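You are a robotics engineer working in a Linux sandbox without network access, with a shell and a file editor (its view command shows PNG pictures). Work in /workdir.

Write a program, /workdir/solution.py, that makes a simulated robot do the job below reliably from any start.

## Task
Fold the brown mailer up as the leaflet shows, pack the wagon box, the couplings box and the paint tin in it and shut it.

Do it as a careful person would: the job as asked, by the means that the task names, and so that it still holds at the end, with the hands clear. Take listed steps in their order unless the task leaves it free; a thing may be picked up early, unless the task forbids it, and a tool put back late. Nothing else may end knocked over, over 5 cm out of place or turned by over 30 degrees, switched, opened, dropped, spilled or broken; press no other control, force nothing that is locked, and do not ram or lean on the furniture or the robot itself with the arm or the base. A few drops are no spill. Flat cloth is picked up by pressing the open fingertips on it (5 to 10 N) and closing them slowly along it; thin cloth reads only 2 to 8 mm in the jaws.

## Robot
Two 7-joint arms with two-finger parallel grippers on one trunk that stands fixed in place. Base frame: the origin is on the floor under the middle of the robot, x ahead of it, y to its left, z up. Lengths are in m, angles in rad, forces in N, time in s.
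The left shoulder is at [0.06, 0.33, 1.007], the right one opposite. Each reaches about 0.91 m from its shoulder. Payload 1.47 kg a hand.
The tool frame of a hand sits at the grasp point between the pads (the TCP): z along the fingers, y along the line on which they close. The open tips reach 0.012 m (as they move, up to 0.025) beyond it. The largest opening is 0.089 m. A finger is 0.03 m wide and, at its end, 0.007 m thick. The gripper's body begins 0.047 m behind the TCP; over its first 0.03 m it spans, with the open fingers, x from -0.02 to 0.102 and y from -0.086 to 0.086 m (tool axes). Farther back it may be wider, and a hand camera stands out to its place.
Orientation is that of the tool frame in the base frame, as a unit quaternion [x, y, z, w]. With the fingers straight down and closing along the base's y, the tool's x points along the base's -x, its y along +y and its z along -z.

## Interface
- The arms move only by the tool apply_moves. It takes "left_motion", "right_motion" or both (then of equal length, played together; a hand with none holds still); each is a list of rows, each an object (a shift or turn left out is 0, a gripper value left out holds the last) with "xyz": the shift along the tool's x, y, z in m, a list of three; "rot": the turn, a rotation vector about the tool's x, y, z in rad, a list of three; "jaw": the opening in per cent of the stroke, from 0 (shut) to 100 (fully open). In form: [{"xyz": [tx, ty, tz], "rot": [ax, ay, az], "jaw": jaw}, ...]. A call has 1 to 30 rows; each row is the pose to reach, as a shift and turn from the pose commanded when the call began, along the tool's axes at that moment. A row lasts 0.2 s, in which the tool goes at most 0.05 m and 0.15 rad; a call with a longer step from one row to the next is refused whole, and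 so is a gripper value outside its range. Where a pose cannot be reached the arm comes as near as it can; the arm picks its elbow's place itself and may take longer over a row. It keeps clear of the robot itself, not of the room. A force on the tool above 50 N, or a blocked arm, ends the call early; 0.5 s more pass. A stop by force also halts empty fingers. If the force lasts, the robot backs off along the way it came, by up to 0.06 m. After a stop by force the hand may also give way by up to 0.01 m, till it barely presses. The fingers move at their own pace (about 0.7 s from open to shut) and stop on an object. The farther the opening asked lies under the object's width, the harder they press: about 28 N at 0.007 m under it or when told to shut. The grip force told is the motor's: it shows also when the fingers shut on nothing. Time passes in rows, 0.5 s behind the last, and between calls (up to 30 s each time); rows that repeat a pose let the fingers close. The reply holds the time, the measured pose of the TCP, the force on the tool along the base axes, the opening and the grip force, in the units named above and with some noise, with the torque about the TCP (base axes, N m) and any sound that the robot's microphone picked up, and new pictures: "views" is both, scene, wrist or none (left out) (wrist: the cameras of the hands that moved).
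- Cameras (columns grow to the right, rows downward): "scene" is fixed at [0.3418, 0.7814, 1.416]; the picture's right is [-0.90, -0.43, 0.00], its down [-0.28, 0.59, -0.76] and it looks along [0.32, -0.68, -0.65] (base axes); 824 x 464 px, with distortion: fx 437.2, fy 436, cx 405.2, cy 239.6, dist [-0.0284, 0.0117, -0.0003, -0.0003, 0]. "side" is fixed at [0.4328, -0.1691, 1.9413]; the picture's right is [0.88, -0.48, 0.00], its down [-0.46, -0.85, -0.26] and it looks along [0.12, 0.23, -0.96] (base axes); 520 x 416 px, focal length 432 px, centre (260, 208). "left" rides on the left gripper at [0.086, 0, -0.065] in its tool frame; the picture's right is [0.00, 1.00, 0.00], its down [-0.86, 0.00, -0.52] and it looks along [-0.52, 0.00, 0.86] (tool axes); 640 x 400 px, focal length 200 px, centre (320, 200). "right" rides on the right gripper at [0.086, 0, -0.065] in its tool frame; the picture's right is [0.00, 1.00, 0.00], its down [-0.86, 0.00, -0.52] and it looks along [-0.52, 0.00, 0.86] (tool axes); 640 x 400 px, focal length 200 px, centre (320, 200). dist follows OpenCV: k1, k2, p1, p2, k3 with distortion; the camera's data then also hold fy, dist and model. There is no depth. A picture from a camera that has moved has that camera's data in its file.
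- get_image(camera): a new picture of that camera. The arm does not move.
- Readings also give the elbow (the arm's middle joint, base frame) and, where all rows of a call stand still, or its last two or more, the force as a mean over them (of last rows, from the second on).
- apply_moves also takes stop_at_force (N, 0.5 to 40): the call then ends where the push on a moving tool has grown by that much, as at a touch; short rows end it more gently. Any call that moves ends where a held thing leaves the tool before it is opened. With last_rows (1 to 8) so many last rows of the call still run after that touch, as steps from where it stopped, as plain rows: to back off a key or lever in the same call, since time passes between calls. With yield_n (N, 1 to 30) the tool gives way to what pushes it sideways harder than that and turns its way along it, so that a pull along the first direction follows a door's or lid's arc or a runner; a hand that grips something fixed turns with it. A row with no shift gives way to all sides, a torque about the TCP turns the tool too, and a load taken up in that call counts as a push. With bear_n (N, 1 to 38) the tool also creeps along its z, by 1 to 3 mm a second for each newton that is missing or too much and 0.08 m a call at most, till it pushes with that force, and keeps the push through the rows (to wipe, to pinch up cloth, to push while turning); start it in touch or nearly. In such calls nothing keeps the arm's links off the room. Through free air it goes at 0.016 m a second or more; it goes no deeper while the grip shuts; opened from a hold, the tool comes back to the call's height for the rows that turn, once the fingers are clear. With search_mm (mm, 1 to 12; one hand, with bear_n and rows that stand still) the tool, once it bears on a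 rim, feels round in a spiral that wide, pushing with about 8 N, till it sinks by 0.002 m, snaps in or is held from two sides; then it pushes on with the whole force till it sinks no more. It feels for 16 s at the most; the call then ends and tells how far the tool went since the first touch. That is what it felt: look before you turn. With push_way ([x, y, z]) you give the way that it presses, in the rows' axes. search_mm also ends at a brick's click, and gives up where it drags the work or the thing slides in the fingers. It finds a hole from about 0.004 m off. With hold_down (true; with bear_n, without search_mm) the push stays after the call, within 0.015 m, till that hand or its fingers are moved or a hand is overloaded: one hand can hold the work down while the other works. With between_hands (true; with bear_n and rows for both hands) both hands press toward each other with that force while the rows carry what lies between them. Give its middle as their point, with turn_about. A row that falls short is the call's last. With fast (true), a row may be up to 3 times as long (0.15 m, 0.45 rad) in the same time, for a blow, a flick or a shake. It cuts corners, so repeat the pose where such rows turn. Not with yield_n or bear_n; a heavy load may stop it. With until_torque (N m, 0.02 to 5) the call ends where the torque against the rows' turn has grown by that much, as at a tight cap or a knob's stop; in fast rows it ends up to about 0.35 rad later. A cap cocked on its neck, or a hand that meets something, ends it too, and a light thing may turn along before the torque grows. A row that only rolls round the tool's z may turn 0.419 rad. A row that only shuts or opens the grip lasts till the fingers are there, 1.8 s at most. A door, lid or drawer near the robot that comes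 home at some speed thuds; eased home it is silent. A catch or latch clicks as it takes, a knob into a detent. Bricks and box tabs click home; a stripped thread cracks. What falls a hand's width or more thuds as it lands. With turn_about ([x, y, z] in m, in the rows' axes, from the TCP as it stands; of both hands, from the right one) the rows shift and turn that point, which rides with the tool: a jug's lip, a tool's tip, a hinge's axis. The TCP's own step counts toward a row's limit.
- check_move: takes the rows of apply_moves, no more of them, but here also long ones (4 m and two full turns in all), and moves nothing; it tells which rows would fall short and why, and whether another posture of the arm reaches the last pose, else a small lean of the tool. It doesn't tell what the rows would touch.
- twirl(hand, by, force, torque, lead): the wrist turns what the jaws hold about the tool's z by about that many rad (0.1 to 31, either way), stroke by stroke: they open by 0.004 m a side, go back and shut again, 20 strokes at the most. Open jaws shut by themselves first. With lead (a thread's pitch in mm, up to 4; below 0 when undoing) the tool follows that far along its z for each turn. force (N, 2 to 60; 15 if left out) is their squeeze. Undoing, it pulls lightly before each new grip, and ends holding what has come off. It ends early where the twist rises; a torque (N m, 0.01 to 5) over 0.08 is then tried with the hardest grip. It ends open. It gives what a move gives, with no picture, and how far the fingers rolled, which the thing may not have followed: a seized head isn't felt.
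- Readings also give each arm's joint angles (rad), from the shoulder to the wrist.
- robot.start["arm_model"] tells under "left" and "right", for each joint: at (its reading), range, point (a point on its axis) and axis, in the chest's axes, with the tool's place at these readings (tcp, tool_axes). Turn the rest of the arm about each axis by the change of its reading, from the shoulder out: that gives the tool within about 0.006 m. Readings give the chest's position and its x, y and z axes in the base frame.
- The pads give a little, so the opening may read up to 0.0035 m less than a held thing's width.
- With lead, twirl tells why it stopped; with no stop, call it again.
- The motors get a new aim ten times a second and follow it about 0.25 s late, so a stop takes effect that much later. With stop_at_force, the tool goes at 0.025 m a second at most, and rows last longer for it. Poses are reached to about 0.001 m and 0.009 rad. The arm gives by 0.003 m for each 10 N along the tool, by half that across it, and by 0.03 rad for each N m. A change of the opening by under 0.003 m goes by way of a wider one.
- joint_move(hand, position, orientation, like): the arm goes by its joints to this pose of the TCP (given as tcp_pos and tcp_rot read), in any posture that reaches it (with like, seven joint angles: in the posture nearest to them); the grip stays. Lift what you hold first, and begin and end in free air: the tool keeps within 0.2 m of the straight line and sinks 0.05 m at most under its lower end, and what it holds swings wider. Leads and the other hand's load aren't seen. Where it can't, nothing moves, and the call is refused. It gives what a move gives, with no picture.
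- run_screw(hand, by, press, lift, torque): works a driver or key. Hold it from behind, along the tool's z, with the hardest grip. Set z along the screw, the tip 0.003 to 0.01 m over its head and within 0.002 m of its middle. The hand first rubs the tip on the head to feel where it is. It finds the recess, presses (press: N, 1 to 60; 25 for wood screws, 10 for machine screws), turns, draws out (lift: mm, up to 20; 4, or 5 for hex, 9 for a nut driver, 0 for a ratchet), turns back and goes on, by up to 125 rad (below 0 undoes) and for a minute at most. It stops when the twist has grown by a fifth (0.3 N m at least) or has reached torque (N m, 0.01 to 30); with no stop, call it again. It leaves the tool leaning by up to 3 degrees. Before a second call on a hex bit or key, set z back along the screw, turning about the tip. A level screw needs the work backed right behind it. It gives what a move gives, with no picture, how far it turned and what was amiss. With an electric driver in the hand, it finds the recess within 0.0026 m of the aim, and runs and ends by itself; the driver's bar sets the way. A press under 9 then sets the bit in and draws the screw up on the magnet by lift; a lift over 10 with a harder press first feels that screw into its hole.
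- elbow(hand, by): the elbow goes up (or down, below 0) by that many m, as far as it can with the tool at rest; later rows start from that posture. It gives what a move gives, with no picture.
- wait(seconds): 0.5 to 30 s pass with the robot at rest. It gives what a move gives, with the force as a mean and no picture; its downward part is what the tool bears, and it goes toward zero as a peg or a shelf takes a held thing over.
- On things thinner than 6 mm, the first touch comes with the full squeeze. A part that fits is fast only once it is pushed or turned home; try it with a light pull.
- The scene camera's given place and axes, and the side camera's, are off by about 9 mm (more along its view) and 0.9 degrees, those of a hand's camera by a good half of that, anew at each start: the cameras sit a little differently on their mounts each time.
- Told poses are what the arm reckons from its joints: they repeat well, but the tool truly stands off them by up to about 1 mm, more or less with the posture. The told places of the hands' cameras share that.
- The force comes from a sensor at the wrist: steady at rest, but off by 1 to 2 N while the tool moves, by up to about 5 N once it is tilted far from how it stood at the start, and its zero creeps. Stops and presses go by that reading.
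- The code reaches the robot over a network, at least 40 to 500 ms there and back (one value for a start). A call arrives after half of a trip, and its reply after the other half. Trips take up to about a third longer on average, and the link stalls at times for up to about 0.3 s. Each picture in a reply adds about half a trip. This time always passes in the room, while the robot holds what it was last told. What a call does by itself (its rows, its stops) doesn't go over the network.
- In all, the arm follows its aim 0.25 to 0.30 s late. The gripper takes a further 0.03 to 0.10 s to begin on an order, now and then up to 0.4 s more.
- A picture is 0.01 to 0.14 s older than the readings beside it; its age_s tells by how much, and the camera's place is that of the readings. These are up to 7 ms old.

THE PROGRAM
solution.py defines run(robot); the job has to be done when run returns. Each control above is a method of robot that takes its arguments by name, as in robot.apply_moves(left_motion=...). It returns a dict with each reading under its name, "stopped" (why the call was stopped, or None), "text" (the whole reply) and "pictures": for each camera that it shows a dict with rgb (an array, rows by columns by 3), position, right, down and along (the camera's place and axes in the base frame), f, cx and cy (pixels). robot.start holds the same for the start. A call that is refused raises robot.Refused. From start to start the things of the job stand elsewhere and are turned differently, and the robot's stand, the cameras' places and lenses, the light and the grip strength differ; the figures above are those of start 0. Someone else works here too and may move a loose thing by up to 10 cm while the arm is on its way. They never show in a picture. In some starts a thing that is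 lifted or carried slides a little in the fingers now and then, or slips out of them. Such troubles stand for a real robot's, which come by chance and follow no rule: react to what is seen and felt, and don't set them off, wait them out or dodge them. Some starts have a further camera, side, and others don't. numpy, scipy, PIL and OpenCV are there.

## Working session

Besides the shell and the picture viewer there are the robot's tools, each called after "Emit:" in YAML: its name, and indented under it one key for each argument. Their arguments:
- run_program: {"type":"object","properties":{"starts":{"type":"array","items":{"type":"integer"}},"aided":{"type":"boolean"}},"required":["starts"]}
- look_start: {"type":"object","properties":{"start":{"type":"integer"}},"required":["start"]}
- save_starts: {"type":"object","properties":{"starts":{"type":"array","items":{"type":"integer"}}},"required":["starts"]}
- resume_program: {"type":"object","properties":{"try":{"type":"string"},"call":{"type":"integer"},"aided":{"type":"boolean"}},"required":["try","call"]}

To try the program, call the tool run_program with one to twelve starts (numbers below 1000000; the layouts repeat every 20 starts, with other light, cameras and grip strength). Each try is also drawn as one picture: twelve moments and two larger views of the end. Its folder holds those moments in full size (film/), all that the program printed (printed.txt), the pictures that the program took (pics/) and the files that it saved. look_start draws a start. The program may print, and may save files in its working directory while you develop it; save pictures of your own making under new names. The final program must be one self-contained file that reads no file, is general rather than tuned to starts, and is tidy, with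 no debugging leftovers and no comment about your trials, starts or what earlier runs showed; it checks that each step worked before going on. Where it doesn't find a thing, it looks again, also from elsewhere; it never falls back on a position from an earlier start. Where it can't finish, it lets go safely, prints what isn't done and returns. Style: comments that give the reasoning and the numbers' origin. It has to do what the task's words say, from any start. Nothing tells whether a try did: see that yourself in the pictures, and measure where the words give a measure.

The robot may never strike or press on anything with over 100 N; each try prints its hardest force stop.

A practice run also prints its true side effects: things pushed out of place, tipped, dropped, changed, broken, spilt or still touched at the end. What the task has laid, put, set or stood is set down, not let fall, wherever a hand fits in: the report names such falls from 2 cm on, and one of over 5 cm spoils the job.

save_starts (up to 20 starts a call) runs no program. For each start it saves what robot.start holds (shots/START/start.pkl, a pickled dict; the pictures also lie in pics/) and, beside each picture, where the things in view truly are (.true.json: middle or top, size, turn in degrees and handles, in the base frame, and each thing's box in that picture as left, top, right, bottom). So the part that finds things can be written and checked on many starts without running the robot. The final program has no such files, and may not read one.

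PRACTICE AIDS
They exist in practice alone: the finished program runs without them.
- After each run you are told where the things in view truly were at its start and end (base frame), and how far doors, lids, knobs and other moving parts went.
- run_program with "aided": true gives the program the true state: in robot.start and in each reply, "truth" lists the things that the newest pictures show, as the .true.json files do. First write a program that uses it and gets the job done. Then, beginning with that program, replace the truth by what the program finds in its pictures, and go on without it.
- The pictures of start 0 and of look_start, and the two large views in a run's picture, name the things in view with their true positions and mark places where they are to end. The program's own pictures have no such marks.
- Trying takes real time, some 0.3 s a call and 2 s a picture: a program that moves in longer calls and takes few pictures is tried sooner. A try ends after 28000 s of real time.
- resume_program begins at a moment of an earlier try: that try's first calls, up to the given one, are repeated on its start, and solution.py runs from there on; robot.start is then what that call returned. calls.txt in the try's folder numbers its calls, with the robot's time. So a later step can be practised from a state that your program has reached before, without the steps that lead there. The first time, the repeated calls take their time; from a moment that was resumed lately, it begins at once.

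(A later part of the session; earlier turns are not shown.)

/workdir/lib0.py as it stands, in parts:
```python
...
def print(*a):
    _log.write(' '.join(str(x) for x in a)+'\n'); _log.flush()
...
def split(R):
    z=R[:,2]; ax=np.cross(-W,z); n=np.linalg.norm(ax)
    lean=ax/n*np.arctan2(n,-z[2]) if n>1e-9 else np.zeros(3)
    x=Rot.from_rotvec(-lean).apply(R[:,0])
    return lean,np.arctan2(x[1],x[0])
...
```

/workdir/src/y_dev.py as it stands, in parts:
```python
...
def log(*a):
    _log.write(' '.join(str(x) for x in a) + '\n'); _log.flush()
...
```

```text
truly, at the end (base frame, m): brown mailer middle [0.435, 0.131, 0.741], turned -91.0 degrees; wagon box middle [0.413, 0.154, 0.758], turned -91.0 degrees; couplings box middle [0.459, 0.15, 0.753], turned -90.0 degrees; paint tin middle [0.434, 0.079, 0.758], turned -176.0 degrees; brown mailer right wall top middle [0.434, 0.04, 0.802], turned to 92.3 degrees (shut 90.0, open 0.0); brown mailer left wall top middle [0.436, 0.221, 0.802], turned to 93.6 degrees (shut 90.0, open 0.0); brown mailer right outer wall middle [0.434, 0.037, 0.772], turned to 89.5 degrees (shut 90.0, open 0.0); brown mailer right back ear middle [0.466, 0.04, 0.772], turned to 89.5 degrees (shut 90.0, open 0.0); brown mailer right lid wing middle [0.438, 0.048, 0.778], turned to 89.0 degrees (shut 90.0, open 0.0); brown mailer right inner wall middle [0.434, 0.044, 0.772], turned to 87.0 degrees (shut 90.0, open 0.0); brown mailer left back ear middle [0.468, 0.22, 0.772], turned to 89.5 degrees (shut 90.0, open 0.0); brown mailer left outer wall middle [0.436, 0.224, 0.772], turned to 89.5 degrees (shut 90.0, open 0.0); brown mailer right front ear middle [0.4, 0.041, 0.773], turned to 89.5 degrees (shut 90.0, open 0.0); brown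 mailer left lid wing middle [0.44, 0.213, 0.778], turned to 89.0 degrees (shut 90.0, open 0.0); brown mailer left inner wall middle [0.436, 0.217, 0.772], turned to 85.7 degrees (shut 90.0, open 0.0); brown mailer left front ear middle [0.402, 0.221, 0.773], turned to 89.5 degrees (shut 90.0, open 0.0)
truly, parts that move: brown mailer front wall turns from 90 (shut) to 0 (open) degrees: 0 at the start, -0.7 to 134 on the way, 84.8 at the end; brown mailer right front ear turns from 90 (shut) to 0 (open) degrees: -0 at the start, -0 to 149.8 on the way, 89.5 at the end; brown mailer left front ear turns from 90 (shut) to 0 (open) degrees: -0 at the start, -0 to 149.4 on the way, 89.5 at the end; brown mailer right outer wall turns from 90 (shut) to 0 (open) degrees: -0 at the start, -0.1 to 90.4 on the way, 89.5 at the end; brown mailer left outer wall turns from 90 (shut) to 0 (open) degrees: -0 at the start, -0 to 90.4 on the way, 89.5 at the end; brown mailer right wall top turns from 90 (shut) to 0 (open) degrees: 0 at the start, 0 to 99.1 on the way, 92.3 at the end; brown mailer back wall turns from 90 (shut) to 0 (open) degrees: -0 at the start, -0 to 132.1 on the way, 88 at the end; brown mailer left wall top turns from 90 (shut) to 0 (open) degrees: 0 at the start, -0.2 to 93.7 on the way, 93.6 at the end
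The mailer is folded, packed and shut.

start 43: the program ran to its end; ended at 816 s after 348 calls; force stops 3, the hardest at 50 N; side effects: none; picture: runs/060_start43/film.png
truly, at the start (base frame, m): brown mailer middle [0.311, 0.021, 0.741], turned -79.0 degrees; wagon box middle [0.459, -0.351, 0.761], turned 178.0 degrees; brown mailer inside top [0.315, 0.022, 0.743], turned -79.0 degrees; couplings box middle [0.458, -0.271, 0.756], turned 167.0 degrees; paint tin middle [0.486, -0.198, 0.761], turned 174.0 degrees; brown mailer lid middle [0.481, 0.054, 0.741], turned to -0.0 degrees (shut 90.0, open 0.0); brown mailer right lid wing middle [0.501, -0.048, 0.741], turned to 0.0 degrees (shut 90.0, open 0.0); brown mailer tuck flap middle [0.561, 0.07, 0.741], turned to -0.0 degrees (shut 90.0, open 0.0); brown mailer back wall middle [0.397, 0.038, 0.741], turned to -0.0 degrees (shut 90.0, open 0.0); brown mailer right back ear middle [0.418, -0.075, 0.741], turned to 0.0 degrees (shut 90.0, open 0.0); brown mailer left lid wing middle [0.461, 0.157, 0.741], turned to 0.0 degrees (shut 90.0, open 0.0); goods board middle [0.467, -0.277, 0.743], turned 174.0 degrees; brown mailer left back ear middle [0.373, 0.15, 0.741], turned to 0.0 degrees (shut 90.0, open 0.0); brown mailer right outer wall middle [0.335, -0.101, 0.741], turned to -0.0 degrees (shut 90.0, open 0.0); brown mailer right wall top middle [0.342, -0.134, 0.741], turned to 0.0 degrees (shut 90.0, open 0.0); brown mailer left outer wall middle [0.288, 0.143, 0.741], turned to -0.0 degrees (shut 90.0, open 0.0)
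truly, at the end (base frame, m): brown mailer middle [0.414, 0.13, 0.741], turned -88.0 degrees; wagon box middle [0.4, 0.15, 0.758], turned -89.0 degrees; brown mailer inside top [0.418, 0.13, 0.743], turned -88.0 degrees; couplings box middle [0.445, 0.154, 0.753], turned -88.0 degrees; paint tin middle [0.42, 0.078, 0.758], turned -111.0 degrees; brown mailer right wall top middle [0.418, 0.04, 0.802], turned to 91.8 degrees (shut 90.0, open 0.0); brown mailer left wall top middle [0.41, 0.22, 0.802], turned to 93.1 degrees (shut 90.0, open 0.0); brown mailer right outer wall middle [0.418, 0.037, 0.772], turned to 89.5 degrees (shut 90.0, open 0.0); brown mailer right lid wing middle [0.418, 0.048, 0.778], turned to 89.0 degrees (shut 90.0, open 0.0); brown mailer right back ear middle [0.449, 0.041, 0.77], turned to 89.5 degrees (shut 90.0, open 0.0); brown mailer right inner wall middle [0.418, 0.044, 0.772], turned to 87.6 degrees (shut 90.0, open 0.0); brown mailer left back ear middle [0.441, 0.222, 0.77], turned to 89.5 degrees (shut 90.0, open 0.0); brown mailer right front ear middle [0.384, 0.039, 0.773], turned to 89.5 degrees (shut 90.0, open 0.0); brown mailer left outer wall middle [0.41, 0.224, 0.772], turned to 89.6 degrees (shut 90.0, open 0.0); brown mailer left lid wing middle [0.411, 0.213, 0.778], turned to 89.0 degrees (shut 90.0, open 0.0); brown mailer left inner wall middle [0.41, 0.216, 0.772], turned to 86.2 degrees (shut 90.0, open 0.0)
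truly, parts that move: brown mailer lid turns from 90 (shut) to 0 (open) degrees: -0 at the start, -51.8 to 91.2 on the way, 91.2 at the end; brown mailer right lid wing turns from 90 (shut) to 0 (open) degrees: 0 at the start, 0 to 109.9 on the way, 89 at the end; brown mailer tuck flap turns from 90 (shut) to 0 (open) degrees: -0 at the start, -0 to 122.6 on the way, 88.2 at the end; brown mailer back wall turns from 90 (shut) to 0 (open) degrees: -0 at the start, -0 to 133.5 on the way, 90.8 at the end; brown mailer right back ear turns from 90 (shut) to 0 (open) degrees: 0 at the start, 0 to 138.6 on the way, 89.5 at the end; brown mailer left lid wing turns from 90 (shut) to 0 (open) degrees: 0 at the start, 0 to 112.4 on the way, 89 at the end; brown mailer left back ear turns from 90 (shut) to 0 (open) degrees: 0 at the start, 0 to 148.5 on the way, 89.5 at the end; brown mailer right outer wall turns from 90 (shut) to 0 (open) degrees: -0 at the start, -0.1 to 90.4 on the way, 89.5 at the end
Broke off: stopped in row 5 (right hand): the force on the tool passed its limit at 50 N (the readings are from after the stop); the commanded pose is now the measured one
The mailer is folded, packed and shut.

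start 45: the program ran to its end; ended at 760 s after 367 calls; force stops 4, the hardest at 50 N; side effects: none; picture: runs/060_start45/film.png
truly, at the start (base frame, m): brown mailer middle [0.348, 0.133, 0.741], turned -110.0 degrees; wagon box middle [0.413, -0.11, 0.761], turned -2.0 degrees; brown mailer inside top [0.352, 0.132, 0.743], turned -110.0 degrees; couplings box middle [0.415, -0.191, 0.756], turned -13.0 degrees; paint tin middle [0.388, -0.263, 0.761], turned -6.0 degrees; brown mailer left back ear middle [0.467, 0.212, 0.741], turned to 0.0 degrees (shut 90.0, open 0.0); brown mailer back wall middle [0.43, 0.104, 0.741], turned to -0.0 degrees (shut 90.0, open 0.0); brown mailer left outer wall middle [0.39, 0.25, 0.741], turned to -0.0 degrees (shut 90.0, open 0.0); brown mailer left wall top middle [0.401, 0.282, 0.741], turned to 0.0 degrees (shut 90.0, open 0.0); goods board middle [0.405, -0.185, 0.743], turned -6.0 degrees; brown mailer left lid wing middle [0.546, 0.173, 0.741], turned to 0.0 degrees (shut 90.0, open 0.0); brown mailer left inner wall middle [0.412, 0.313, 0.741], turned to 0.0 degrees (shut 90.0, open 0.0); brown mailer lid middle [0.51, 0.075, 0.741], turned to -0.0 degrees (shut 90.0, open 0.0); brown mailer left front ear middle [0.306, 0.27, 0.741], turned to -0.0 degrees (shut 90.0, open 0.0); brown mailer front wall middle [0.266, 0.162, 0.741], turned to 0.0 degrees (shut 90.0, open 0.0); brown mailer right back ear middle [0.39, -0.004, 0.741], turned to 0.0 degrees (shut 90.0, open 0.0)
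truly, at the end (base frame, m): brown mailer middle [0.41, 0.13, 0.741], turned -90.0 degrees; wagon box middle [0.394, 0.153, 0.758], turned 89.0 degrees; brown mailer inside top [0.414, 0.13, 0.743], turned -90.0 degrees; couplings box middle [0.439, 0.155, 0.753], turned 90.0 degrees; paint tin middle [0.41, 0.079, 0.758], turned 68.0 degrees; brown mailer right wall top middle [0.41, 0.04, 0.802], turned to 91.4 degrees (shut 90.0, open 0.0); brown mailer left wall top middle [0.41, 0.22, 0.802], turned to 92.7 degrees (shut 90.0, open 0.0); goods board middle [0.416, -0.185, 0.743], turned -10.0 degrees; brown mailer right outer wall middle [0.41, 0.037, 0.772], turned to 89.6 degrees (shut 90.0, open 0.0); brown mailer right lid wing middle [0.41, 0.048, 0.779], turned to 89.0 degrees (shut 90.0, open 0.0); brown mailer right back ear middle [0.441, 0.04, 0.77], turned to 89.5 degrees (shut 90.0, open 0.0); brown mailer left back ear middle [0.441, 0.22, 0.77], turned to 89.5 degrees (shut 90.0, open 0.0); brown mailer left outer wall middle [0.41, 0.224, 0.772], turned to 89.6 degrees (shut 90.0, open 0.0); brown mailer right inner wall middle [0.41, 0.044, 0.772], turned to 87.9 degrees (shut 90.0, open 0.0); brown mailer left lid wing middle [0.41, 0.213, 0.779], turned to 89.0 degrees (shut 90.0, open 0.0); brown mailer left inner wall middle [0.41, 0.217, 0.772], turned to 86.6 degrees (shut 90.0, open 0.0)
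truly, parts that move: brown mailer left back ear turns from 90 (shut) to 0 (open) degrees: 0 at the start, 0 to 146.3 on the way, 89.5 at the end; brown mailer back wall turns from 90 (shut) to 0 (open) degrees: -0 at the start, -0 to 132.2 on the way, 91.3 at the end; brown mailer left outer wall turns from 90 (shut) to 0 (open) degrees: -0 at the start, -0 to 90.4 on the way, 89.6 at the end; brown mailer left wall top turns from 90 (shut) to 0 (open) degrees: 0 at the start, 0 to 92.9 on the way, 92.7 at the end; brown mailer left lid wing turns from 90 (shut) to 0 (open) degrees: 0 at the start, 0 to 110.8 on the way, 89 at the end; brown mailer left inner wall turns from 90 (shut) to 0 (open) degrees: 0 at the start, 0 to 110.1 on the way, 86.6 at the end; brown mailer lid turns from 90 (shut) to 0 (open) degrees: -0 at the start, -53.9 to 90.2 on the way, 90.2 at the end; brown mailer left front ear turns from 90 (shut) to 0 (open) degrees: -0 at the start, -0.1 to 152.5 on the way, 89.5 at the end
The mailer is folded, packed and shut.

start 48: the program ran to its end; ended at 852 s after 371 calls; force stops 7, the hardest at 50 N; side effects: none; picture: runs/060_start48/film.png
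truly, at the start (base frame, m): brown mailer middle [0.356, 0.154, 0.741], turned -118.0 degrees; wagon box middle [0.468, -0.232, 0.761], turned -124.0 degrees; brown mailer inside top [0.359, 0.152, 0.743], turned -118.0 degrees; couplings box middle [0.398, -0.191, 0.756], turned -135.0 degrees; paint tin middle [0.351, -0.129, 0.761], turned -128.0 degrees; brown mailer left back ear middle [0.485, 0.216, 0.741], turned to 0.0 degrees (shut 90.0, open 0.0); brown mailer left outer wall middle [0.413, 0.264, 0.741], turned to -0.0 degrees (shut 90.0, open 0.0); brown mailer back wall middle [0.433, 0.113, 0.741], turned to -0.0 degrees (shut 90.0, open 0.0); brown mailer left wall top middle [0.429, 0.294, 0.741], turned to 0.0 degrees (shut 90.0, open 0.0); brown mailer left inner wall middle [0.444, 0.323, 0.741], turned to 0.0 degrees (shut 90.0, open 0.0); brown mailer left front ear middle [0.333, 0.295, 0.741], turned to -0.0 degrees (shut 90.0, open 0.0); brown mailer left lid wing middle [0.557, 0.166, 0.741], turned to 0.0 degrees (shut 90.0, open 0.0); brown mailer front wall middle [0.279, 0.194, 0.741], turned to 0.0 degrees (shut 90.0, open 0.0); brown mailer lid middle [0.509, 0.074, 0.741], turned to -0.0 degrees (shut 90.0, open 0.0); goods board middle [0.408, -0.186, 0.743], turned -128.0 degrees; brown mailer right back ear middle [0.378, 0.012, 0.741], turned to 0.0 degrees (shut 90.0, open 0.0)
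truly, at the end (base frame, m): brown mailer middle [0.403, 0.126, 0.741], turned -86.0 degrees; wagon box middle [0.381, 0.148, 0.758], turned -87.0 degrees; brown mailer inside top [0.407, 0.126, 0.743], turned -86.0 degrees; couplings box middle [0.426, 0.149, 0.753], turned 94.0 degrees; paint tin middle [0.407, 0.073, 0.758], turned -68.0 degrees; brown mailer right wall top middle [0.409, 0.036, 0.802], turned to 93.4 degrees (shut 90.0, open 0.0); brown mailer left wall top middle [0.397, 0.216, 0.802], turned to 94.3 degrees (shut 90.0, open 0.0); goods board middle [0.408, -0.186, 0.743], turned -128.0 degrees; brown mailer right outer wall middle [0.409, 0.032, 0.772], turned to 89.5 degrees (shut 90.0, open 0.0); brown mailer left back ear middle [0.429, 0.218, 0.771], turned to 89.5 degrees (shut 90.0, open 0.0); brown mailer right lid wing middle [0.412, 0.044, 0.778], turned to 89.0 degrees (shut 90.0, open 0.0); brown mailer right back ear middle [0.441, 0.038, 0.771], turned to 89.5 degrees (shut 90.0, open 0.0); brown mailer right inner wall middle [0.408, 0.04, 0.772], turned to 85.9 degrees (shut 90.0, open 0.0); brown mailer left outer wall middle [0.397, 0.219, 0.772], turned to 89.5 degrees (shut 90.0, open 0.0); brown mailer right front ear middle [0.375, 0.034, 0.772], turned to 89.5 degrees (shut 90.0, open 0.0); brown mailer left lid wing middle [0.401, 0.208, 0.778], turned to 89.0 degrees (shut 90.0, open 0.0)
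truly, parts that move: brown mailer left back ear turns from 90 (shut) to 0 (open) degrees: 0 at the start, 0 to 147.3 on the way, 89.5 at the end; brown mailer left outer wall turns from 90 (shut) to 0 (open) degrees: -0 at the start, -0.1 to 90.3 on the way, 89.5 at the end; brown mailer back wall turns from 90 (shut) to 0 (open) degrees: -0 at the start, -0 to 131.3 on the way, 88.6 at the end; brown mailer left wall top turns from 90 (shut) to 0 (open) degrees: 0 at the start, 0 to 95.6 on the way, 94.3 at the end; brown mailer left inner wall turns from 90 (shut) to 0 (open) degrees: 0 at the start, 0 to 109.7 on the way, 85 at the end; brown mailer left front ear turns from 90 (shut) to 0 (open) degrees: -0 at the start, -1.2 to 150.9 on the way, 89.5 at the end; brown mailer left lid wing turns from 90 (shut) to 0 (open) degrees: 0 at the start, 0 to 110.2 on the way, 89 at the end; brown mailer front wall turns from 90 (shut) to 0 (open) degrees: 0 at the start, 0 to 134.9 on the way, 85.7 at the end
Broke off: stopped in row 5 (right hand): the force on the tool passed its limit at 50 N (the readings are from after the stop); the commanded pose is now the measured one
Broke off: stopped in row 6 (right hand): the force on the tool passed its limit at 50 N (the readings are from after the stop); the commanded pose is now the measured one
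Broke off: stopped in row 4 (right hand): the force on the tool passed its limit at 50 N (the readings are from after the stop); the commanded pose is now the measured one
The mailer is folded, packed and shut.

start 47: the program ran to its end; ended at 742 s after 351 calls; force stops 0; side effects: none; picture: runs/060_start47/film.png
truly, at the start (base frame, m): brown mailer middle [0.361, 0.179, 0.741], turned -74.0 degrees; wagon box middle [0.565, -0.185, 0.761], turned 157.0 degrees; brown mailer inside top [0.365, 0.18, 0.743], turned -74.0 degrees; couplings box middle [0.592, -0.109, 0.756], turned 146.0 degrees; paint tin middle [0.643, -0.051, 0.761], turned 153.0 degrees; brown mailer back wall middle [0.445, 0.203, 0.741], turned to -0.0 degrees (shut 90.0, open 0.0); brown mailer lid middle [0.527, 0.226, 0.741], turned to -0.0 degrees (shut 90.0, open 0.0); brown mailer left back ear middle [0.412, 0.313, 0.741], turned to 0.0 degrees (shut 90.0, open 0.0); brown mailer right back ear middle [0.475, 0.092, 0.741], turned to 0.0 degrees (shut 90.0, open 0.0); brown mailer left outer wall middle [0.327, 0.298, 0.741], turned to -0.0 degrees (shut 90.0, open 0.0); brown mailer right outer wall middle [0.395, 0.059, 0.741], turned to -0.0 degrees (shut 90.0, open 0.0); brown mailer front wall middle [0.278, 0.155, 0.741], turned to 0.0 degrees (shut 90.0, open 0.0); brown mailer left lid wing middle [0.499, 0.327, 0.741], turned to 0.0 degrees (shut 90.0, open 0.0); brown mailer right lid wing middle [0.556, 0.126, 0.741], turned to 0.0 degrees (shut 90.0, open 0.0); brown mailer left wall top middle [0.318, 0.331, 0.741], turned to 0.0 degrees (shut 90.0, open 0.0); brown mailer right wall top middle [0.404, 0.027, 0.741], turned to 0.0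 degrees (shut 90.0, open 0.0)
truly, at the end (base frame, m): brown mailer middle [0.413, 0.119, 0.741], turned -86.0 degrees; wagon box middle [0.394, 0.143, 0.758], turned -87.0 degrees; brown mailer inside top [0.417, 0.119, 0.743], turned -86.0 degrees; couplings box middle [0.439, 0.143, 0.753], turned -86.0 degrees; paint tin middle [0.417, 0.074, 0.758], turned -144.0 degrees; brown mailer right wall top middle [0.419, 0.029, 0.803], turned to 90.1 degrees (shut 90.0, open 0.0); brown mailer left wall top middle [0.407, 0.209, 0.802], turned to 91.5 degrees (shut 90.0, open 0.0); brown mailer right outer wall middle [0.42, 0.026, 0.772], turned to 89.5 degrees (shut 90.0, open 0.0); brown mailer right lid wing middle [0.424, 0.037, 0.778], turned to 89.0 degrees (shut 90.0, open 0.0); brown mailer right back ear middle [0.452, 0.032, 0.772], turned to 89.5 degrees (shut 90.0, open 0.0); brown mailer right inner wall middle [0.419, 0.033, 0.773], turned to 89.2 degrees (shut 90.0, open 0.0); brown mailer left back ear middle [0.439, 0.211, 0.772], turned to 89.5 degrees (shut 90.0, open 0.0); brown mailer right front ear middle [0.385, 0.027, 0.773], turned to 89.4 degrees (shut 90.0, open 0.0); brown mailer left outer wall middle [0.406, 0.212, 0.772], turned to 89.5 degrees (shut 90.0, open 0.0); brown mailer left lid wing middle [0.412, 0.202, 0.778], turned to 89.0 degrees (shut 90.0, open 0.0); brown mailer left inner wall middle [0.407, 0.205, 0.772], turned to 87.8 degrees (shut 90.0, open 0.0)
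truly, parts that move: brown mailer back wall turns from 90 (shut) to 0 (open) degrees: -0 at the start, -0.1 to 132 on the way, 87.1 at the end; brown mailer lid turns from 90 (shut) to 0 (open) degrees: -0 at the start, -52.9 to 95.3 on the way, 95.3 at the end; brown mailer left back ear turns from 90 (shut) to 0 (open) degrees: 0 at the start, 0 to 146.9 on the way, 89.5 at the end; brown mailer right back ear turns from 90 (shut) to 0 (open) degrees: 0 at the start, 0 to 146.2 on the way, 89.5 at the end; brown mailer left outer wall turns from 90 (shut) to 0 (open) degrees: -0 at the start, -0 to 90.4 on the way, 89.5 at the end; brown mailer right outer wall turns from 90 (shut) to 0 (open) degrees: -0 at the start, -0.1 to 90.4 on the way, 89.5 at the end; brown mailer front wall turns from 90 (shut) to 0 (open) degrees: 0 at the start, 0 to 133.8 on the way, 84.4 at the end; brown mailer left lid wing turns from 90 (shut) to 0 (open) degrees: 0 at the start, 0 to 111.8 on the way, 89 at the end
The mailer is folded, packed and shut.

start 42: the program ran to its end; ended at 741 s after 353 calls; force stops 0; side effects: none; picture: runs/060_start42/film.png
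truly, at the start (base frame, m): brown mailer middle [0.345, 0.181, 0.741], turned -78.0 degrees; wagon box middle [0.347, -0.136, 0.761], turned 90.0 degrees; brown mailer inside top [0.349, 0.181, 0.743], turned -78.0 degrees; couplings box middle [0.427, -0.131, 0.756], turned 79.0 degrees; paint tin middle [0.501, -0.156, 0.761], turned 86.0 degrees; goods board middle [0.422, -0.141, 0.743], turned 86.0 degrees; brown mailer back wall middle [0.431, 0.199, 0.741], turned to -0.0 degrees (shut 90.0, open 0.0); brown mailer right back ear middle [0.453, 0.086, 0.741], turned to 0.0 degrees (shut 90.0, open 0.0); brown mailer lid middle [0.514, 0.216, 0.741], turned to -0.0 degrees (shut 90.0, open 0.0); brown mailer right lid wing middle [0.536, 0.114, 0.741], turned to 0.0 degrees (shut 90.0, open 0.0); brown mailer right outer wall middle [0.371, 0.059, 0.741], turned to -0.0 degrees (shut 90.0, open 0.0); brown mailer left back ear middle [0.406, 0.311, 0.741], turned to 0.0 degrees (shut 90.0, open 0.0); brown mailer right wall top middle [0.378, 0.026, 0.741], turned to 0.0 degrees (shut 90.0, open 0.0); brown mailer right inner wall middle [0.385, -0.006, 0.741], turned to 0.0 degrees (shut 90.0, open 0.0); brown mailer left lid wing middle [0.493, 0.318, 0.741], turned to 0.0 degrees (shut 90.0, open 0.0); brown mailer front wall middle [0.26, 0.163, 0.741], turned to 0.0 degrees (shut 90.0, open 0.0)
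truly, at the end (base frame, m): brown mailer middle [0.408, 0.13, 0.741], turned -89.0 degrees; wagon box middle [0.387, 0.153, 0.758], turned 90.0 degrees; brown mailer inside top [0.412, 0.13, 0.743], turned -89.0 degrees; couplings box middle [0.428, 0.153, 0.753], turned -89.0 degrees; paint tin middle [0.407, 0.079, 0.758], turned 155.0 degrees; brown mailer right wall top middle [0.409, 0.04, 0.802], turned to 91.9 degrees (shut 90.0, open 0.0); brown mailer left wall top middle [0.407, 0.22, 0.802], turned to 93.0 degrees (shut 90.0, open 0.0); goods board middle [0.421, -0.14, 0.743], turned 86.0 degrees; brown mailer right outer wall middle [0.409, 0.036, 0.772], turned to 89.6 degrees (shut 90.0, open 0.0); brown mailer right lid wing middle [0.41, 0.048, 0.778], turned to 89.0 degrees (shut 90.0, open 0.0); brown mailer right back ear middle [0.44, 0.04, 0.77], turned to 89.5 degrees (shut 90.0, open 0.0); brown mailer left back ear middle [0.438, 0.221, 0.77], turned to 89.5 degrees (shut 90.0, open 0.0); brown mailer right inner wall middle [0.409, 0.044, 0.772], turned to 87.5 degrees (shut 90.0, open 0.0); brown mailer left outer wall middle [0.407, 0.224, 0.772], turned to 89.6 degrees (shut 90.0, open 0.0); brown mailer left lid wing middle [0.407, 0.212, 0.778], turned to 89.0 degrees (shut 90.0, open 0.0); brown mailer right front ear middle [0.377, 0.039, 0.771], turned to 89.5 degrees (shut 90.0, open 0.0)
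truly, parts that move: brown mailer back wall turns from 90 (shut) to 0 (open) degrees: -0 at the start, -0 to 133.5 on the way, 91.3 at the end; brown mailer right back ear turns from 90 (shut) to 0 (open) degrees: 0 at the start, 0 to 147.4 on the way, 89.5 at the end; brown mailer lid turns from 90 (shut) to 0 (open) degrees: -0 at the start, -52.9 to 91.2 on the way, 91.2 at the end; brown mailer right lid wing turns from 90 (shut) to 0 (open) degrees: 0 at the start, 0 to 113.1 on the way, 89 at the end; brown mailer right outer wall turns from 90 (shut) to 0 (open) degrees: -0 at the start, -0.1 to 90.4 on the way, 89.6 at the end; brown mailer left back ear turns from 90 (shut) to 0 (open) degrees: 0 at the start, 0 to 147 on the way, 89.5 at the end; brown mailer right wall top turns from 90 (shut) to 0 (open) degrees: 0 at the start, -0.2 to 99.2 on the way, 91.9 at the end; brown mailer right inner wall turns from 90 (shut) to 0 (open) degrees: 0 at the start, 0 to 108.8 on the way, 87.5 at the end
Broke off: the wagon box is not in the jaws
The mailer is folded, packed and shut.

start 54: the program ran to its end; ended at 606 s after 262 calls; force stops 0; side effects: none; picture: runs/060_start54/film.png
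truly, at the start (base frame, m): brown mailer middle [0.345, 0.206, 0.741], turned -93.0 degrees; wagon box middle [0.627, -0.017, 0.761], turned 22.0 degrees; brown mailer inside top [0.349, 0.206, 0.743], turned -93.0 degrees; couplings box middle [0.662, -0.09, 0.756], turned 11.0 degrees; paint tin middle [0.666, -0.168, 0.761], turned 18.0 degrees; brown mailer back wall middle [0.432, 0.201, 0.741], turned to -0.0 degrees (shut 90.0, open 0.0); brown mailer lid middle [0.517, 0.196, 0.741], turned to -0.0 degrees (shut 90.0, open 0.0); brown mailer left back ear middle [0.437, 0.316, 0.741], turned to 0.0 degrees (shut 90.0, open 0.0); brown mailer left lid wing middle [0.524, 0.3, 0.741], turned to 0.0 degrees (shut 90.0, open 0.0); brown mailer left outer wall middle [0.352, 0.33, 0.741], turned to -0.0 degrees (shut 90.0, open 0.0); brown mailer right back ear middle [0.424, 0.086, 0.741], turned to 0.0 degrees (shut 90.0, open 0.0); brown mailer tuck flap middle [0.599, 0.191, 0.741], turned to -0.0 degrees (shut 90.0, open 0.0); brown mailer right lid wing middle [0.512, 0.092, 0.741], turned to 0.0 degrees (shut 90.0, open 0.0); brown mailer left wall top middle [0.354, 0.364, 0.741], turned to 0.0 degrees (shut 90.0, open 0.0); brown mailer left inner wall middle [0.356, 0.397, 0.741], turned to 0.0 degrees (shut 90.0, open 0.0); brown mailer right outer wall middle [0.338, 0.082, 0.741], turned to -0.0 degrees (shut 90.0, open 0.0)
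truly, at the end (base frame, m): brown mailer middle [0.239, 0.318, 0.741], turned -104.0 degrees; wagon box middle [0.415, 0.153, 0.755], turned 90.0 degrees; brown mailer inside top [0.243, 0.317, 0.743], turned -104.0 degrees; couplings box middle [0.662, -0.09, 0.756], turned 11.0 degrees; paint tin middle [0.666, -0.168, 0.761], turned 18.0 degrees; brown mailer tuck flap middle [0.349, 0.291, 0.927], turned to 17.9 degrees (shut 90.0, open 0.0); brown mailer lid middle [0.321, 0.298, 0.851], turned to -24.0 degrees (shut 90.0, open 0.0); brown mailer left lid wing middle [0.346, 0.4, 0.852], turned to -0.2 degrees (shut 90.0, open 0.0); brown mailer right lid wing middle [0.297, 0.196, 0.852], turned to -1.5 degrees (shut 90.0, open 0.0); brown mailer back wall middle [0.296, 0.304, 0.772], turned to 87.1 degrees (shut 90.0, open 0.0); brown mailer left wall top middle [0.261, 0.406, 0.802], turned to 92.6 degrees (shut 90.0, open 0.0); brown mailer right wall top middle [0.218, 0.231, 0.803], turned to 88.2 degrees (shut 90.0, open 0.0); brown mailer left back ear middle [0.293, 0.398, 0.772], turned to 89.5 degrees (shut 90.0, open 0.0); brown mailer right back ear middle [0.25, 0.223, 0.772], turned to 89.5 degrees (shut 90.0, open 0.0); brown mailer left inner wall middle [0.26, 0.402, 0.772], turned to 86.7 degrees (shut 90.0, open 0.0); brown mailer left outer wall middle [0.262, 0.409, 0.772], turned to 89.5 degrees (shut 90.0, open 0.0)
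truly, parts that move: brown mailer back wall turns from 90 (shut) to 0 (open) degrees: -0 at the start, -0 to 133 on the way, 87.1 at the end; brown mailer lid turns from 90 (shut) to 0 (open) degrees: -0 at the start, -52.6 to 24.9 on the way, -24 at the end; brown mailer left back ear turns from 90 (shut) to 0 (open) degrees: 0 at the start, 0 to 147.2 on the way, 89.5 at the end; brown mailer left lid wing turns from 90 (shut) to 0 (open) degrees: 0 at the start, -0.2 to 0.2 on the way, -0.2 at the end; brown mailer left outer wall turns from 90 (shut) to 0 (open) degrees: -0 at the start, -0 to 90.4 on the way, 89.5 at the end; brown mailer right back ear turns from 90 (shut) to 0 (open) degrees: 0 at the start, 0 to 146.3 on the way, 89.5 at the end; brown mailer tuck flap turns from 90 (shut) to 0 (open) degrees: -0 at the start, -0 to 41.3 on the way, 17.9 at the end; brown mailer right lid wing turns from 90 (shut) to 0 (open) degrees: 0 at the start, -1.5 to 0.4 on the way, -1.5 at the end
Stopped: the wagon box is not to be seen. Not done: pack the goods; crease the lid's flaps; put the wings in; shut the lid.
```

```bash
cd /workdir && ./ls_ 060 && cat lh && ./lh 060 54 "pack the goods" "crease" | cut -c1-260
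```

```text
start40 lbo9! pg4 -> sl
start42 lbo6 rfw2 pg5T -> sl
start43 lbo7!!!Tf rfw2 pg4 -> sl
start45 lbo7!! rfw3! pg4 clf! -> sl
start47 lbo6 rfw2 pg5 -> sl
start48 lbo8!!Tf!!Tf!!!Tf rfw2 pg4 -> sl
start49 lbo12 rfw2 pg4 -> sl
start50 lbo9!!Tf!!Tf rfw2 pg4 -> sl
start53 lbo6 rfw2 pg4 -> sl
start54 lbo6 rfw2 pg2T -> pg
start56 lbo6 pg4 -> sl
start58 lbo11 pg4 -> sl
#!/bin/bash
# lh run start from to : short log
./lg $1 start$2 | sed -n "/STEP ${3:-}/,/STEP ${4:-zzz}/p" | sed -E 's/[lr][bf]e=(89|90) //g; s/[lr]ow=(89|90) //g' | cut -c1-${W:-190}
STEP pack the goods call=217 t=511
drag grip t=521 | bw=87 liw=87 lwt=93 l=-24 rwt=88 tf=18 M[0 6 2] 0 0
2.7
dragged t=526 | bw=87 liw=87 lwt=93 l=-24 rwt=88 tf=18 M[0 5 1] 0 0
share 0.87 [7854]
LOOK v37 t=533 (429,130,739.6,-90) err[-5.7 0.1 -0.2] front=93 back=82 lid=63 tuck=81 lo=90 lt=81 li=99 rfe=86 rbe=83 ro=89 rt=46 ri=65
wagon box (array([147.4, 198.2, 6]), 22)
at t=544 | bw=87 l=-24 riw=91 rwt=88 tf=18 M[0 6 1] 0 0
grip t=546 R e[-1 1 2] F[0 -1 2] w41 | bw=87 l=-24 riw=91 rwt=88 tf=18 M[0 6 1] 0 0
41.099999999999994 [0.2 -0.9 2.3]
down t=556 | bw=87 l=-24 riw=91 rwt=88 tf=18 M[-187 -191 1] -14 0 | stopped in row 6 (right hand)
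[-1.4 1.4 -1.2]
packed t=558 | bw=87 lwt=93 l=-24 riw=91 rwt=88 tf=18 M[-187 -191 1] -14 0
share 0.05 [-5398]
share 0.15 [-4624]
share 0.7 [4128]
LOOK v42 t=576 (628,-63,739.6,-72) err[389.3 -381.7 31.8] front=120 back=183 lid=-9 tuck=131 lfe=105 lbe=130 lo=117 lt=87 li=100 lw=77 rbe=83 ro=109 rt=80 ri=116 rw=21
wagon box None
wagon box None
wagon box None
wagon box None
wagon box None
wagon box None
wagon box None
TROUBLE the wagon box is not to be seen ['pack_goods:1389', 'look_for_goods:1231']
20:28:46
```

View /workdir/runs/060_start54/film.png

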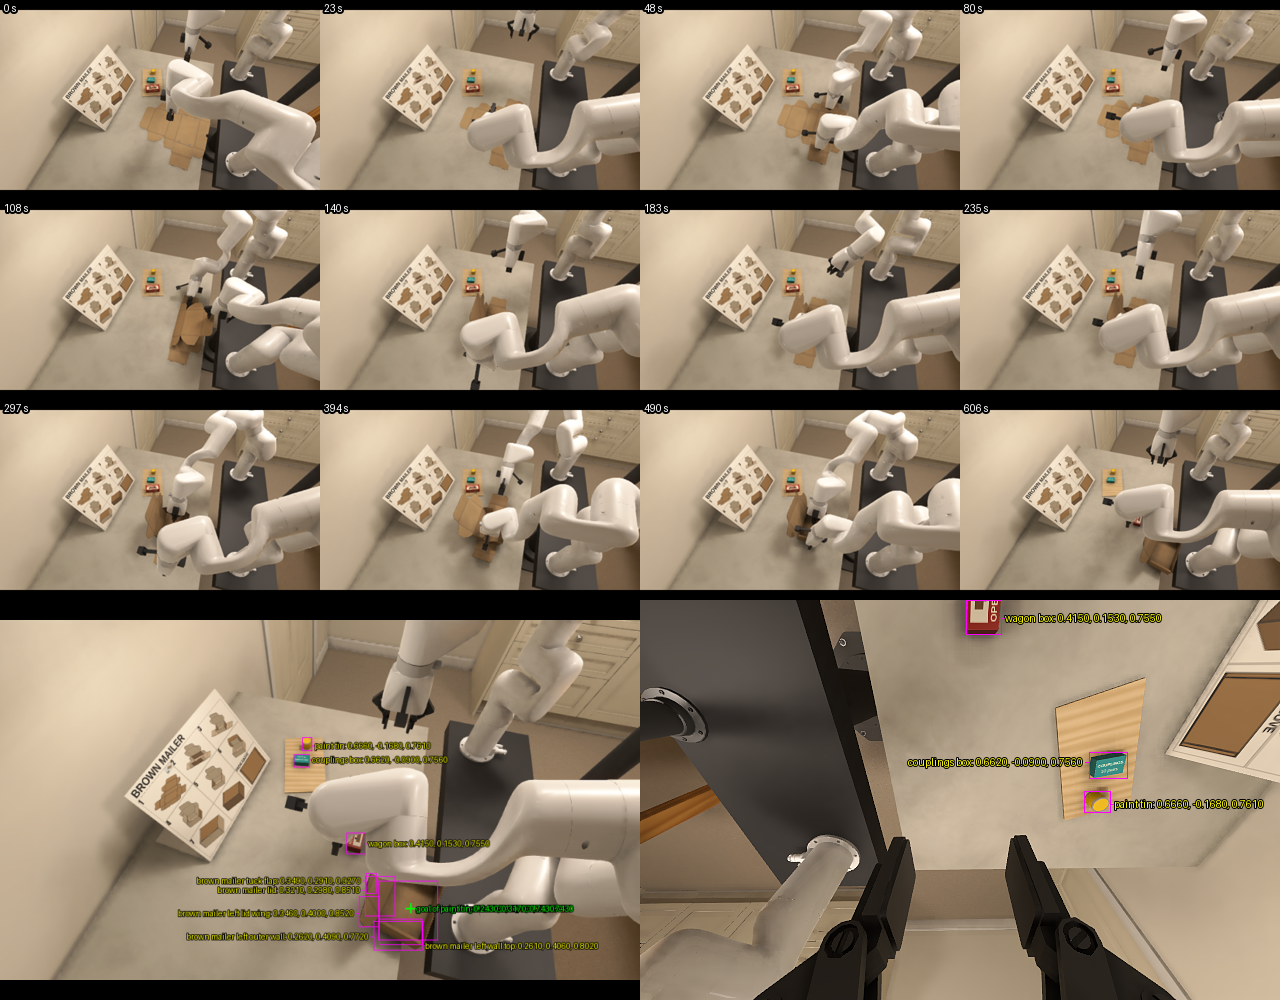

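```bash
cd /workdir && for s in 48 50 43 45 40; do echo == $s; W=230 ./lh 060 $s "lay the" "raise the back" | grep -v -E "^(wagon|coupl|paint|blank|calib)" ; done
```

```text
== 48
STEP lay the blank out call=0 t=0
LOOK v4 t=15 (358,155,740.0,-118) err[2.1 1.8 -0.5]
LOOK v4 t=15 (355,156,737.0,-118) err
edge 188.60771880135178 flat at 370.4096119491128 184.36796164911843
slide 1 42.70208811415122 [-70.3 -8.3 0] (array([-55., 87., 0]), array([190., 0., 0])) 60.68236520661742
on blank t=32 L e[0 2 7] F[1 -4 14] w0 R e[-1 1 7] F[3 1 16] w0 | M[1 2 4] 0 0
RESUME stopped in row 3 (right hand): the force on the tool passed its limit 5
RESUME stopped in row 5 (right hand): the force on the tool passed its limit 4
TROUBLE stopped in row 5 (right hand): the force on the tool passed its limit at 50 N (the readings are from after the stop)
LOOK v8 t=45 (359,173,737.0,-112) err[-0.4 1.7 -0.9]
slide 1 33.670538809228304 [-43.9 2.1 0] (array([-55., 87., 0]), array([190., 0., 0])) 69.98846128241917
on blank t=51 L e[-1 1 7] F[-1 -5 14] w0 R e[-2 -1 7] F[3 -2 16] w0 | M[1 1 4] 0 0
RESUME stopped in row 4 (right hand): the force on the tool passed its limit 4
RESUME stopped in row 6 (right hand): the force on the tool passed its limit 3
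TROUBLE stopped in row 6 (right hand): the force on the tool passed its limit at 50 N (the readings are from after the stop)
LOOK v10 t=64 (364,181,737.0,-107) err[-0.6 1.6 -0.8]
slide 1 24.877549386455556 [-25.9 3.2 0] (array([-55., 172., 0]), array([190., 0., 0])) 85.71196735204094
on blank t=71 L e[0 2 7] F[0 -3 13] w0 R e[-2 1 7] F[2 -1 14] w0 | M[2 1 5] 1 0
RESUME stopped in row 2 (right hand): the force on the tool passed its limit 2
RESUME stopped in row 5 (right hand): the force on the tool passed its limit 0
RESUME stopped in row 4 (right hand): the force on the tool passed its limit 0
TROUBLE stopped in row 4 (right hand): the force on the tool passed its limit at 50 N (the readings are from after the stop)
LOOK v12 t=84 (370,205,737.0,-93) err[-0.4 1.8 -0.7]
touch t=92 L e[0 0 8] F[0 -7 20] w0 R e[-1 0 8] F[5 -4 15] w0 | M[1 1 4] 1 0
heights [np.float64(3.256365825816715), np.float64(2.756365825816829)] 736.984994309181
LOOK v12 t=94 (370,205,740.0,-93) err
LOOK v20 t=112 (370,205,740.0,-93) err[-0.9 1.8 -1]
LOOK v20 t=112 (370,204,740.0,-91) err
work at (440, 220)
STEP raise the back wall call=67 t=112
== 50
STEP lay the blank out call=0 t=0
LOOK v4 t=19 (344,50,740.0,-112) err[2.4 4 -0.5]
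LOOK v4 t=19 (343,46,741.0,-111) err
edge 194.3309737169726 flat at 365.8995874464556 175.53975246787337
slide 1 31.715170089330286 [-173.6 -34.1 0] (array([-55., 0., 0]), array([190., 0., 0])) 52.31682253879222
on blank t=32 L e[0 1 3] F[-1 -2 7] w0 R e[-1 1 3] F[3 0 9] w0 | M[0 0 0] 0 0
RESUME stopped in row 3 (right hand): the force on the tool passed its limit 6
RESUME stopped in row 4 (right hand): the force on the tool passed its limit 6
TROUBLE stopped in row 4 (right hand): the force on the tool passed its limit at 50 N (the readings are from after the stop)
LOOK v7 t=42 (351,65,741.0,-111) err[0.7 -0.5 0.4]
slide 1 30.77122464287622 [-149.6 -33.4 0] (array([-55., 87., 0]), array([190., 0., 0])) 69.98846128241922
on blank t=47 L e[0 0 3] F[0 -2 7] w0 R e[-1 1 3] F[2 1 6] w0 | M[0 0 0] 0 0
RESUME stopped in row 5 (right hand): the force on the tool passed its limit 3
RESUME stopped in row 5 (right hand): the force on the tool passed its limit 2
TROUBLE stopped in row 5 (right hand): the force on the tool passed its limit at 50 N (the readings are from after the stop)
LOOK v9 t=58 (372,112,741.0,-105) err[0.7 0.3 0.3]
slide 1 21.95415743303377 [-85.9 -27.1 0] (array([-55., 172., 0]), array([190., 0., 0])) 93.58897651430976
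on blank t=65 L e[1 2 3] F[0 -1 6] w0 R e[0 1 3] F[2 -1 8] w0 | M[1 -1 1] 0 0
slid t=67 L e[2 1 3] F[3 1 7] w0 R e[0 1 3] F[3 -3 11] w0 | M[-63 -4 1] 15 0
LOOK v11 t=72 (384,174,741.0,-90) err[0.3 0 0.3]
slide 1 0.30990932649679337 [-1.8 -21 0] (array([-35., 253., 0]), array([190., 0., 0])) 124.08623158351776
on blank t=78 L e[0 0 3] F[-1 -1 4] w0 R e[-1 0 3] F[1 -1 5] w0 | M[0 0 1] 0 0
slid t=79 L e[1 1 3] F[0 2 4] w0 R e[0 1 3] F[1 2 4] w0 | M[-1 -14 1] 0 0
LOOK v13 t=84 (369,176,741.0,-90) err[-0.2 0.6 0.2]
touch t=89 L e[0 0 4] F[0 -4 11] w0 R e[0 -1 4] F[2 -1 7] w0 | M[1 0 0] 0 0
heights [np.float64(-0.9457550985233638), np.float64(-0.9457550985233638)] 740.9871152335212
LOOK v13 t=90 (369,176,740.0,-90) err
LOOK v21 t=111 (369,175,740.0,-90) err[-0.1 0.4 0.1]
LOOK v21 t=111 (369,176,740.0,-90) err
work at (440, 220)
STEP raise the back wall call=68 t=111
== 43
STEP lay the blank out call=0 t=0
LOOK v4 t=21 (312,18,740.0,-79) err[0.8 -3.7 0.2]
LOOK v4 t=21 (312,21,739.9,-79) err
edge 187.1289223747459 flat at 337.4079931131596 160.0
slide 1 -16.501353308645562 [-138.1 58.3 0] (array([-55., 172., 0]), array([190., 0., 0])) 91.5946562451191
on blank t=36 L e[0 1 4] F[-3 -1 8] w0 R e[0 0 3] F[2 -2 9] w0 | M[0 0 2] 0 0
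RESUME stopped in row 4 (right hand): the force on the tool passed its limit 4
RESUME stopped in row 7 (right hand): the force on the tool passed its limit 1
RESUME stopped in row 5 (right hand): the force on the tool passed its limit 0
TROUBLE stopped in row 5 (right hand): the force on the tool passed its limit at 50 N (the readings are from after the stop)
LOOK v7 t=50 (345,128,739.9,-84) err[0.7 0.2 -0.1]
slide 1 -8.638408936017811 [-30 -5.5 0] (array([-35., 253., 0]), array([190., 0., 0])) 112.00644629169466
on blank t=56 L e[0 0 4] F[-1 -1 7] w0 R e[-1 1 3] F[1 -1 7] w0 | M[0 0 2] 0 0
slid t=58 L e[0 2 4] F[-1 1 6] w0 R e[0 2 3] F[2 2 6] w0 | M[-18 -3 2] -4 0
LOOK v9 t=62 (340,146,739.9,-88) err[0.6 0.4 0]
touch t=68 L e[0 0 5] F[-2 -4 14] w0 R e[0 1 4] F[2 -2 8] w0 | M[1 0 1] 0 0
heights [np.float64(-0.21906918869433412), np.float64(-0.6190691886944251)] 739.8604293236922
LOOK v9 t=70 (340,146,739.4,-88) err
LOOK v17 t=94 (340,146,739.4,-88) err[0.7 0.2 0]
LOOK v17 t=94 (341,146,739.4,-88) err
work at (440, 220)
STEP raise the back wall call=49 t=94
== 45
STEP lay the blank out call=0 t=0
LOOK v4 t=14 (350,131,740.0,-110) err[2.1 -2.3 -0.2]
LOOK v4 t=14 (347,133,739.7,-110) err
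edge 188.7932324323358 flat at 369.923635152335 201.79567348341217
slide 1 30.558764574806943 [-107.2 -6.7 0] (array([-55., 87., 0]), array([190., 0., 0])) 69.98846128241922
on blank t=29 L e[1 1 4] F[1 -1 8] w0 R e[-1 0 4] F[3 1 10] w0 | M[0 1 1] 0 0
RESUME stopped in row 4 (right hand): the force on the tool passed its limit 4
RESUME stopped in row 7 (right hand): the force on the tool passed its limit 1
slid t=34 L e[1 1 4] F[3 1 10] w0 R e[0 0 4] F[3 -3 11] w0 | M[-76 14 2] 14 0
LOOK v8 t=38 (385,200,739.7,-97) err[-0.3 0.3 -0.5]
slide 1 10.05219404366801 [-7.7 -18.5 0] (array([-55., 172., 0]), array([190., 0., 0])) 109.34762400927781
on blank t=44 L e[-1 0 4] F[-2 -2 7] w0 R e[-1 0 4] F[1 -1 8] w0 | M[0 1 2] 1 0
slid t=45 L e[2 3 4] F[3 2 7] w0 R e[-1 0 4] F[1 -3 9] w0 | M[-1 -8 2] 6 0
LOOK v10 t=49 (377,202,739.7,-91) err[-1.1 0 -0.5]
touch t=54 L e[0 0 5] F[-1 -4 13] w0 R e[-1 0 5] F[4 -2 9] w0 | M[0 1 1] 1 0
heights [np.float64(0.042870531592257066), np.float64(-0.05712946840776567)] 739.6984896034056
LOOK v10 t=56 (377,202,739.7,-91) err
LOOK v18 t=72 (377,202,739.7,-91) err[-0.9 -0.2 -0.6]
LOOK v18 t=72 (377,202,739.7,-90) err
work at (440, 220)
STEP raise the back wall call=47 t=72
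== 40
STEP lay the blank out call=0 t=0
LOOK v4 t=15 (562,236,740.0,-76) err[-2 -0.2 -0.1]
LOOK v4 t=15 (565,236,739.4,-77) err
edge 387.02096111338926 flat at 440 220.0
slide 1 -19.40820169025568 [1 -145.5 0] (array([-190., 0., 0]), array([55., 0., 0])) 13.7001766318063
on blank t=28 L e[0 1 4] F[-1 -1 8] w0 R e[-1 1 4] F[-1 0 5] w0 | M[0 -1 2] 1 0
slid t=30 L e[-1 3 4] F[0 2 6] w0 R e[1 4 5] F[0 3 7] w0 | M[-10 -77 3] -5 0
LOOK v7 t=34 (484,227,739.4,-83) err[-0.1 0.1 -0.6]
slide 1 -11.130684035477714 [10.9 -51.8 0] (array([-190., 0., 0]), array([55., 87., 0])) 43.884991374860135
on blank t=39 L e[-1 1 4] F[-1 -3 8] w0 R e[-1 1 5] F[0 -1 6] w0 | M[0 0 2] 1 0
slid t=41 L e[-1 3 4] F[-2 1 6] w0 R e[0 3 5] F[-1 3 4] w0 | M[2 -17 2] -1 0
LOOK v9 t=44 (465,222,739.4,-85) err[-0.4 0.4 -0.8]
slide 1 -7.585492579680221 [6.3 -29.4 0] (array([-190., 0., 0]), array([55., 87., 0])) 42.66877694843441
on blank t=50 L e[-1 1 4] F[-1 -1 7] w0 R e[0 1 5] F[0 -1 5] w0 | M[0 1 2] 1 0
RESUME stopped in row 4 (left hand): the force on the tool passed its limit a 0
slid t=53 L e[-1 3 4] F[0 2 7] w0 R e[0 3 5] F[-1 3 5] w0 | M[0 -9 3] -2 0
LOOK v11 t=57 (454,221,739.4,-87) err[-0.2 -0.2 -0.8]
slide 1 -3.8691644630277153 [4.1 -16.4 0] (array([-190., 0., 0]), array([55., 87., 0])) 40.15641869328397
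on blank t=62 L e[-1 1 4] F[-2 0 8] w0 R e[0 1 5] F[0 0 5] w0 | M[0 1 2] 0 0
slid t=64 L e[0 3 4] F[-1 2 6] w0 R e[0 3 5] F[-1 3 4] w0 | M[0 -5 3] -1 0
LOOK v13 t=69 (447,220,739.4,-89) err[-0.6 -0.1 -0.5]
touch t=74 L e[-1 1 5] F[0 -4 11] w0 R e[0 1 6] F[3 -2 10] w0 | M[0 1 2] 1 0
heights [np.float64(-0.019215014803425134), np.float64(0.8807849851964384)] 739.3605751498013
LOOK v13 t=76 (447,220,739.8,-89) err
LOOK v21 t=92 (448,220,739.8,-89) err[-0.6 0.1 -0.6]
LOOK v21 t=92 (448,220,739.8,-88) err
work at (np.float64(452.02096111338926), 220)
STEP raise the back wall call=60 t=92
```

```bash
cd /workdir && python3 - <<'E'
import glob,re,collections
T=collections.defaultdict(lambda:[0,0,0])
for f in sorted(glob.glob('runs/05[5-9]_*/log.txt')+glob.glob('runs/06*/log.txt')):
    cur=None
    for l in open(f):
        if l.startswith('slide'):
            pts=re.findall(r'array\(\[([^\]]*)\]',l)
            cur=[tuple(int(float(x)) for x in p.split(',')[:2]) for p in pts]
            if len(cur)<2: cur=None; continue
            for h,p in zip('LR',cur): T[h,p][0]+=1
        elif l.startswith('LOOK'): cur=None
        elif cur and l.startswith(('RESUME','TROUBLE')) and 'limit' in l:
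            h='L' if 'left hand' in l else 'R'
            T[h,cur['LR'.index(h)]][1]+=1
for k,v in sorted(T.items()): print(k,v[:2])
E
grep -h -B3 -A2 "limit" runs/060_start45/log.txt | grep -v HEARD | tail -16 | cut -c1-220
```

```text
('L', (-190, 0)) [38, 2]
('L', (-124, 0)) [10, 0]
('L', (-55, -87)) [7, 0]
('L', (-55, 0)) [2, 0]
('L', (-55, 87)) [10, 0]
('L', (-55, 172)) [22, 0]
('L', (-35, 253)) [8, 0]
('L', (55, -87)) [1, 0]
('L', (124, 0)) [1, 0]
('R', (-35, 253)) [4, 1]
('R', (35, 253)) [1, 0]
('R', (55, 0)) [10, 0]
('R', (55, 87)) [20, 0]
('R', (55, 172)) [10, 0]
('R', (124, 0)) [9, 0]
('R', (190, 0)) [45, 40]
slid t=34 L e[1 1 4] F[ 3  1 10] w0 R e[0 0 4] F[ 3 -3 11] w0 |  M[-76.  14.   2.] 14 0 | 
blank 1.2624711990356445 0.9941860465116279
--
held t=141 L e[ 1  9 14] F[ 1  3 26] w0 | bw=69 l=11 M[-1.  2.  1.] -0 0 | 
pushed t=144 L e[ 1 12 16] F[ 2  7 25] w0 R e[-2 -5  2] F[ 0 -7  3] w44 | bw=69 l=11 M[-1.  2.  1.] -0 0 | 
(3, 19) t=145 L e[ 1 12 16] F[ 2  7 24] w0 R e[-1 -9 -2] F[  1 -11  -1] w44 | bw=69 fw=3 l=11 M[-1.  2.  1.] -0 0 | 
RESUME stopped in row 2 (left hand): the force on the tool passed its limit a 0
(12, 22) t=148 L e[ 0 13 16] F[ 1  9 25] w0 | bw=67 l=11 M[-2.  6.  1.] 1 0 | 
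(25, 27) t=149 L e[ 0 13 16] F[ 1  9 26] w0 | bw=67 l=11 M[-2.  5.  1.] 1 0 | 
--
tuck t=647 | bw=85 lbe=89 liw=90 llw=55 low=90 lwt=89 l=-23 rbe=89 rwt=91 tf=17 M[-0.  3.  2.] 0 0 | 
wing t=654 L e[-1  1  0] F[-3  0  0] w3 | bw=84 fw=86 llw=55 l=-24 rbe=89 rfe=90 riw=88 rlw=110 row=90 rwt=91 tf=18 M[-1.  3.  2.] 0 0 Jr[ 2.4 -1.  -1.8  2.2 -0.4  0.3 -2.5] | 
off t=656 | bw=84 llw=55 lwt=89 l=-23 rbe=89 rfe=90 riw=88 rlw=55 row=90 rwt=91 tf=17 M[-0.  4.  2.] 0 0 Jr[ 2.1 -1.  -1.7  2.4 -0.4  0.4 -2.6] | 
RESUME stopped in row 12 (right hand): the force on the tool passed its limit 0
at wall t=662 R e[1 1 1] F[-1  2  3] w39 | bw=84 fw=91 llw=55 l=-23 rbe=90 rfe=90 riw=88 rlw=55 row=90 rwt=91 tf=17 M[-0.  4.  2.] 0 0 | 
wall t=664 R e[1 0 1] F[-1  2  1] w10 | bw=84 fw=91 llw=55 l=-24 rbe=90 rfe=90 riw=89 rlw=55 row=90 rwt=91 tf=17 M[-0.  3.  2.] 0 0 | 
```

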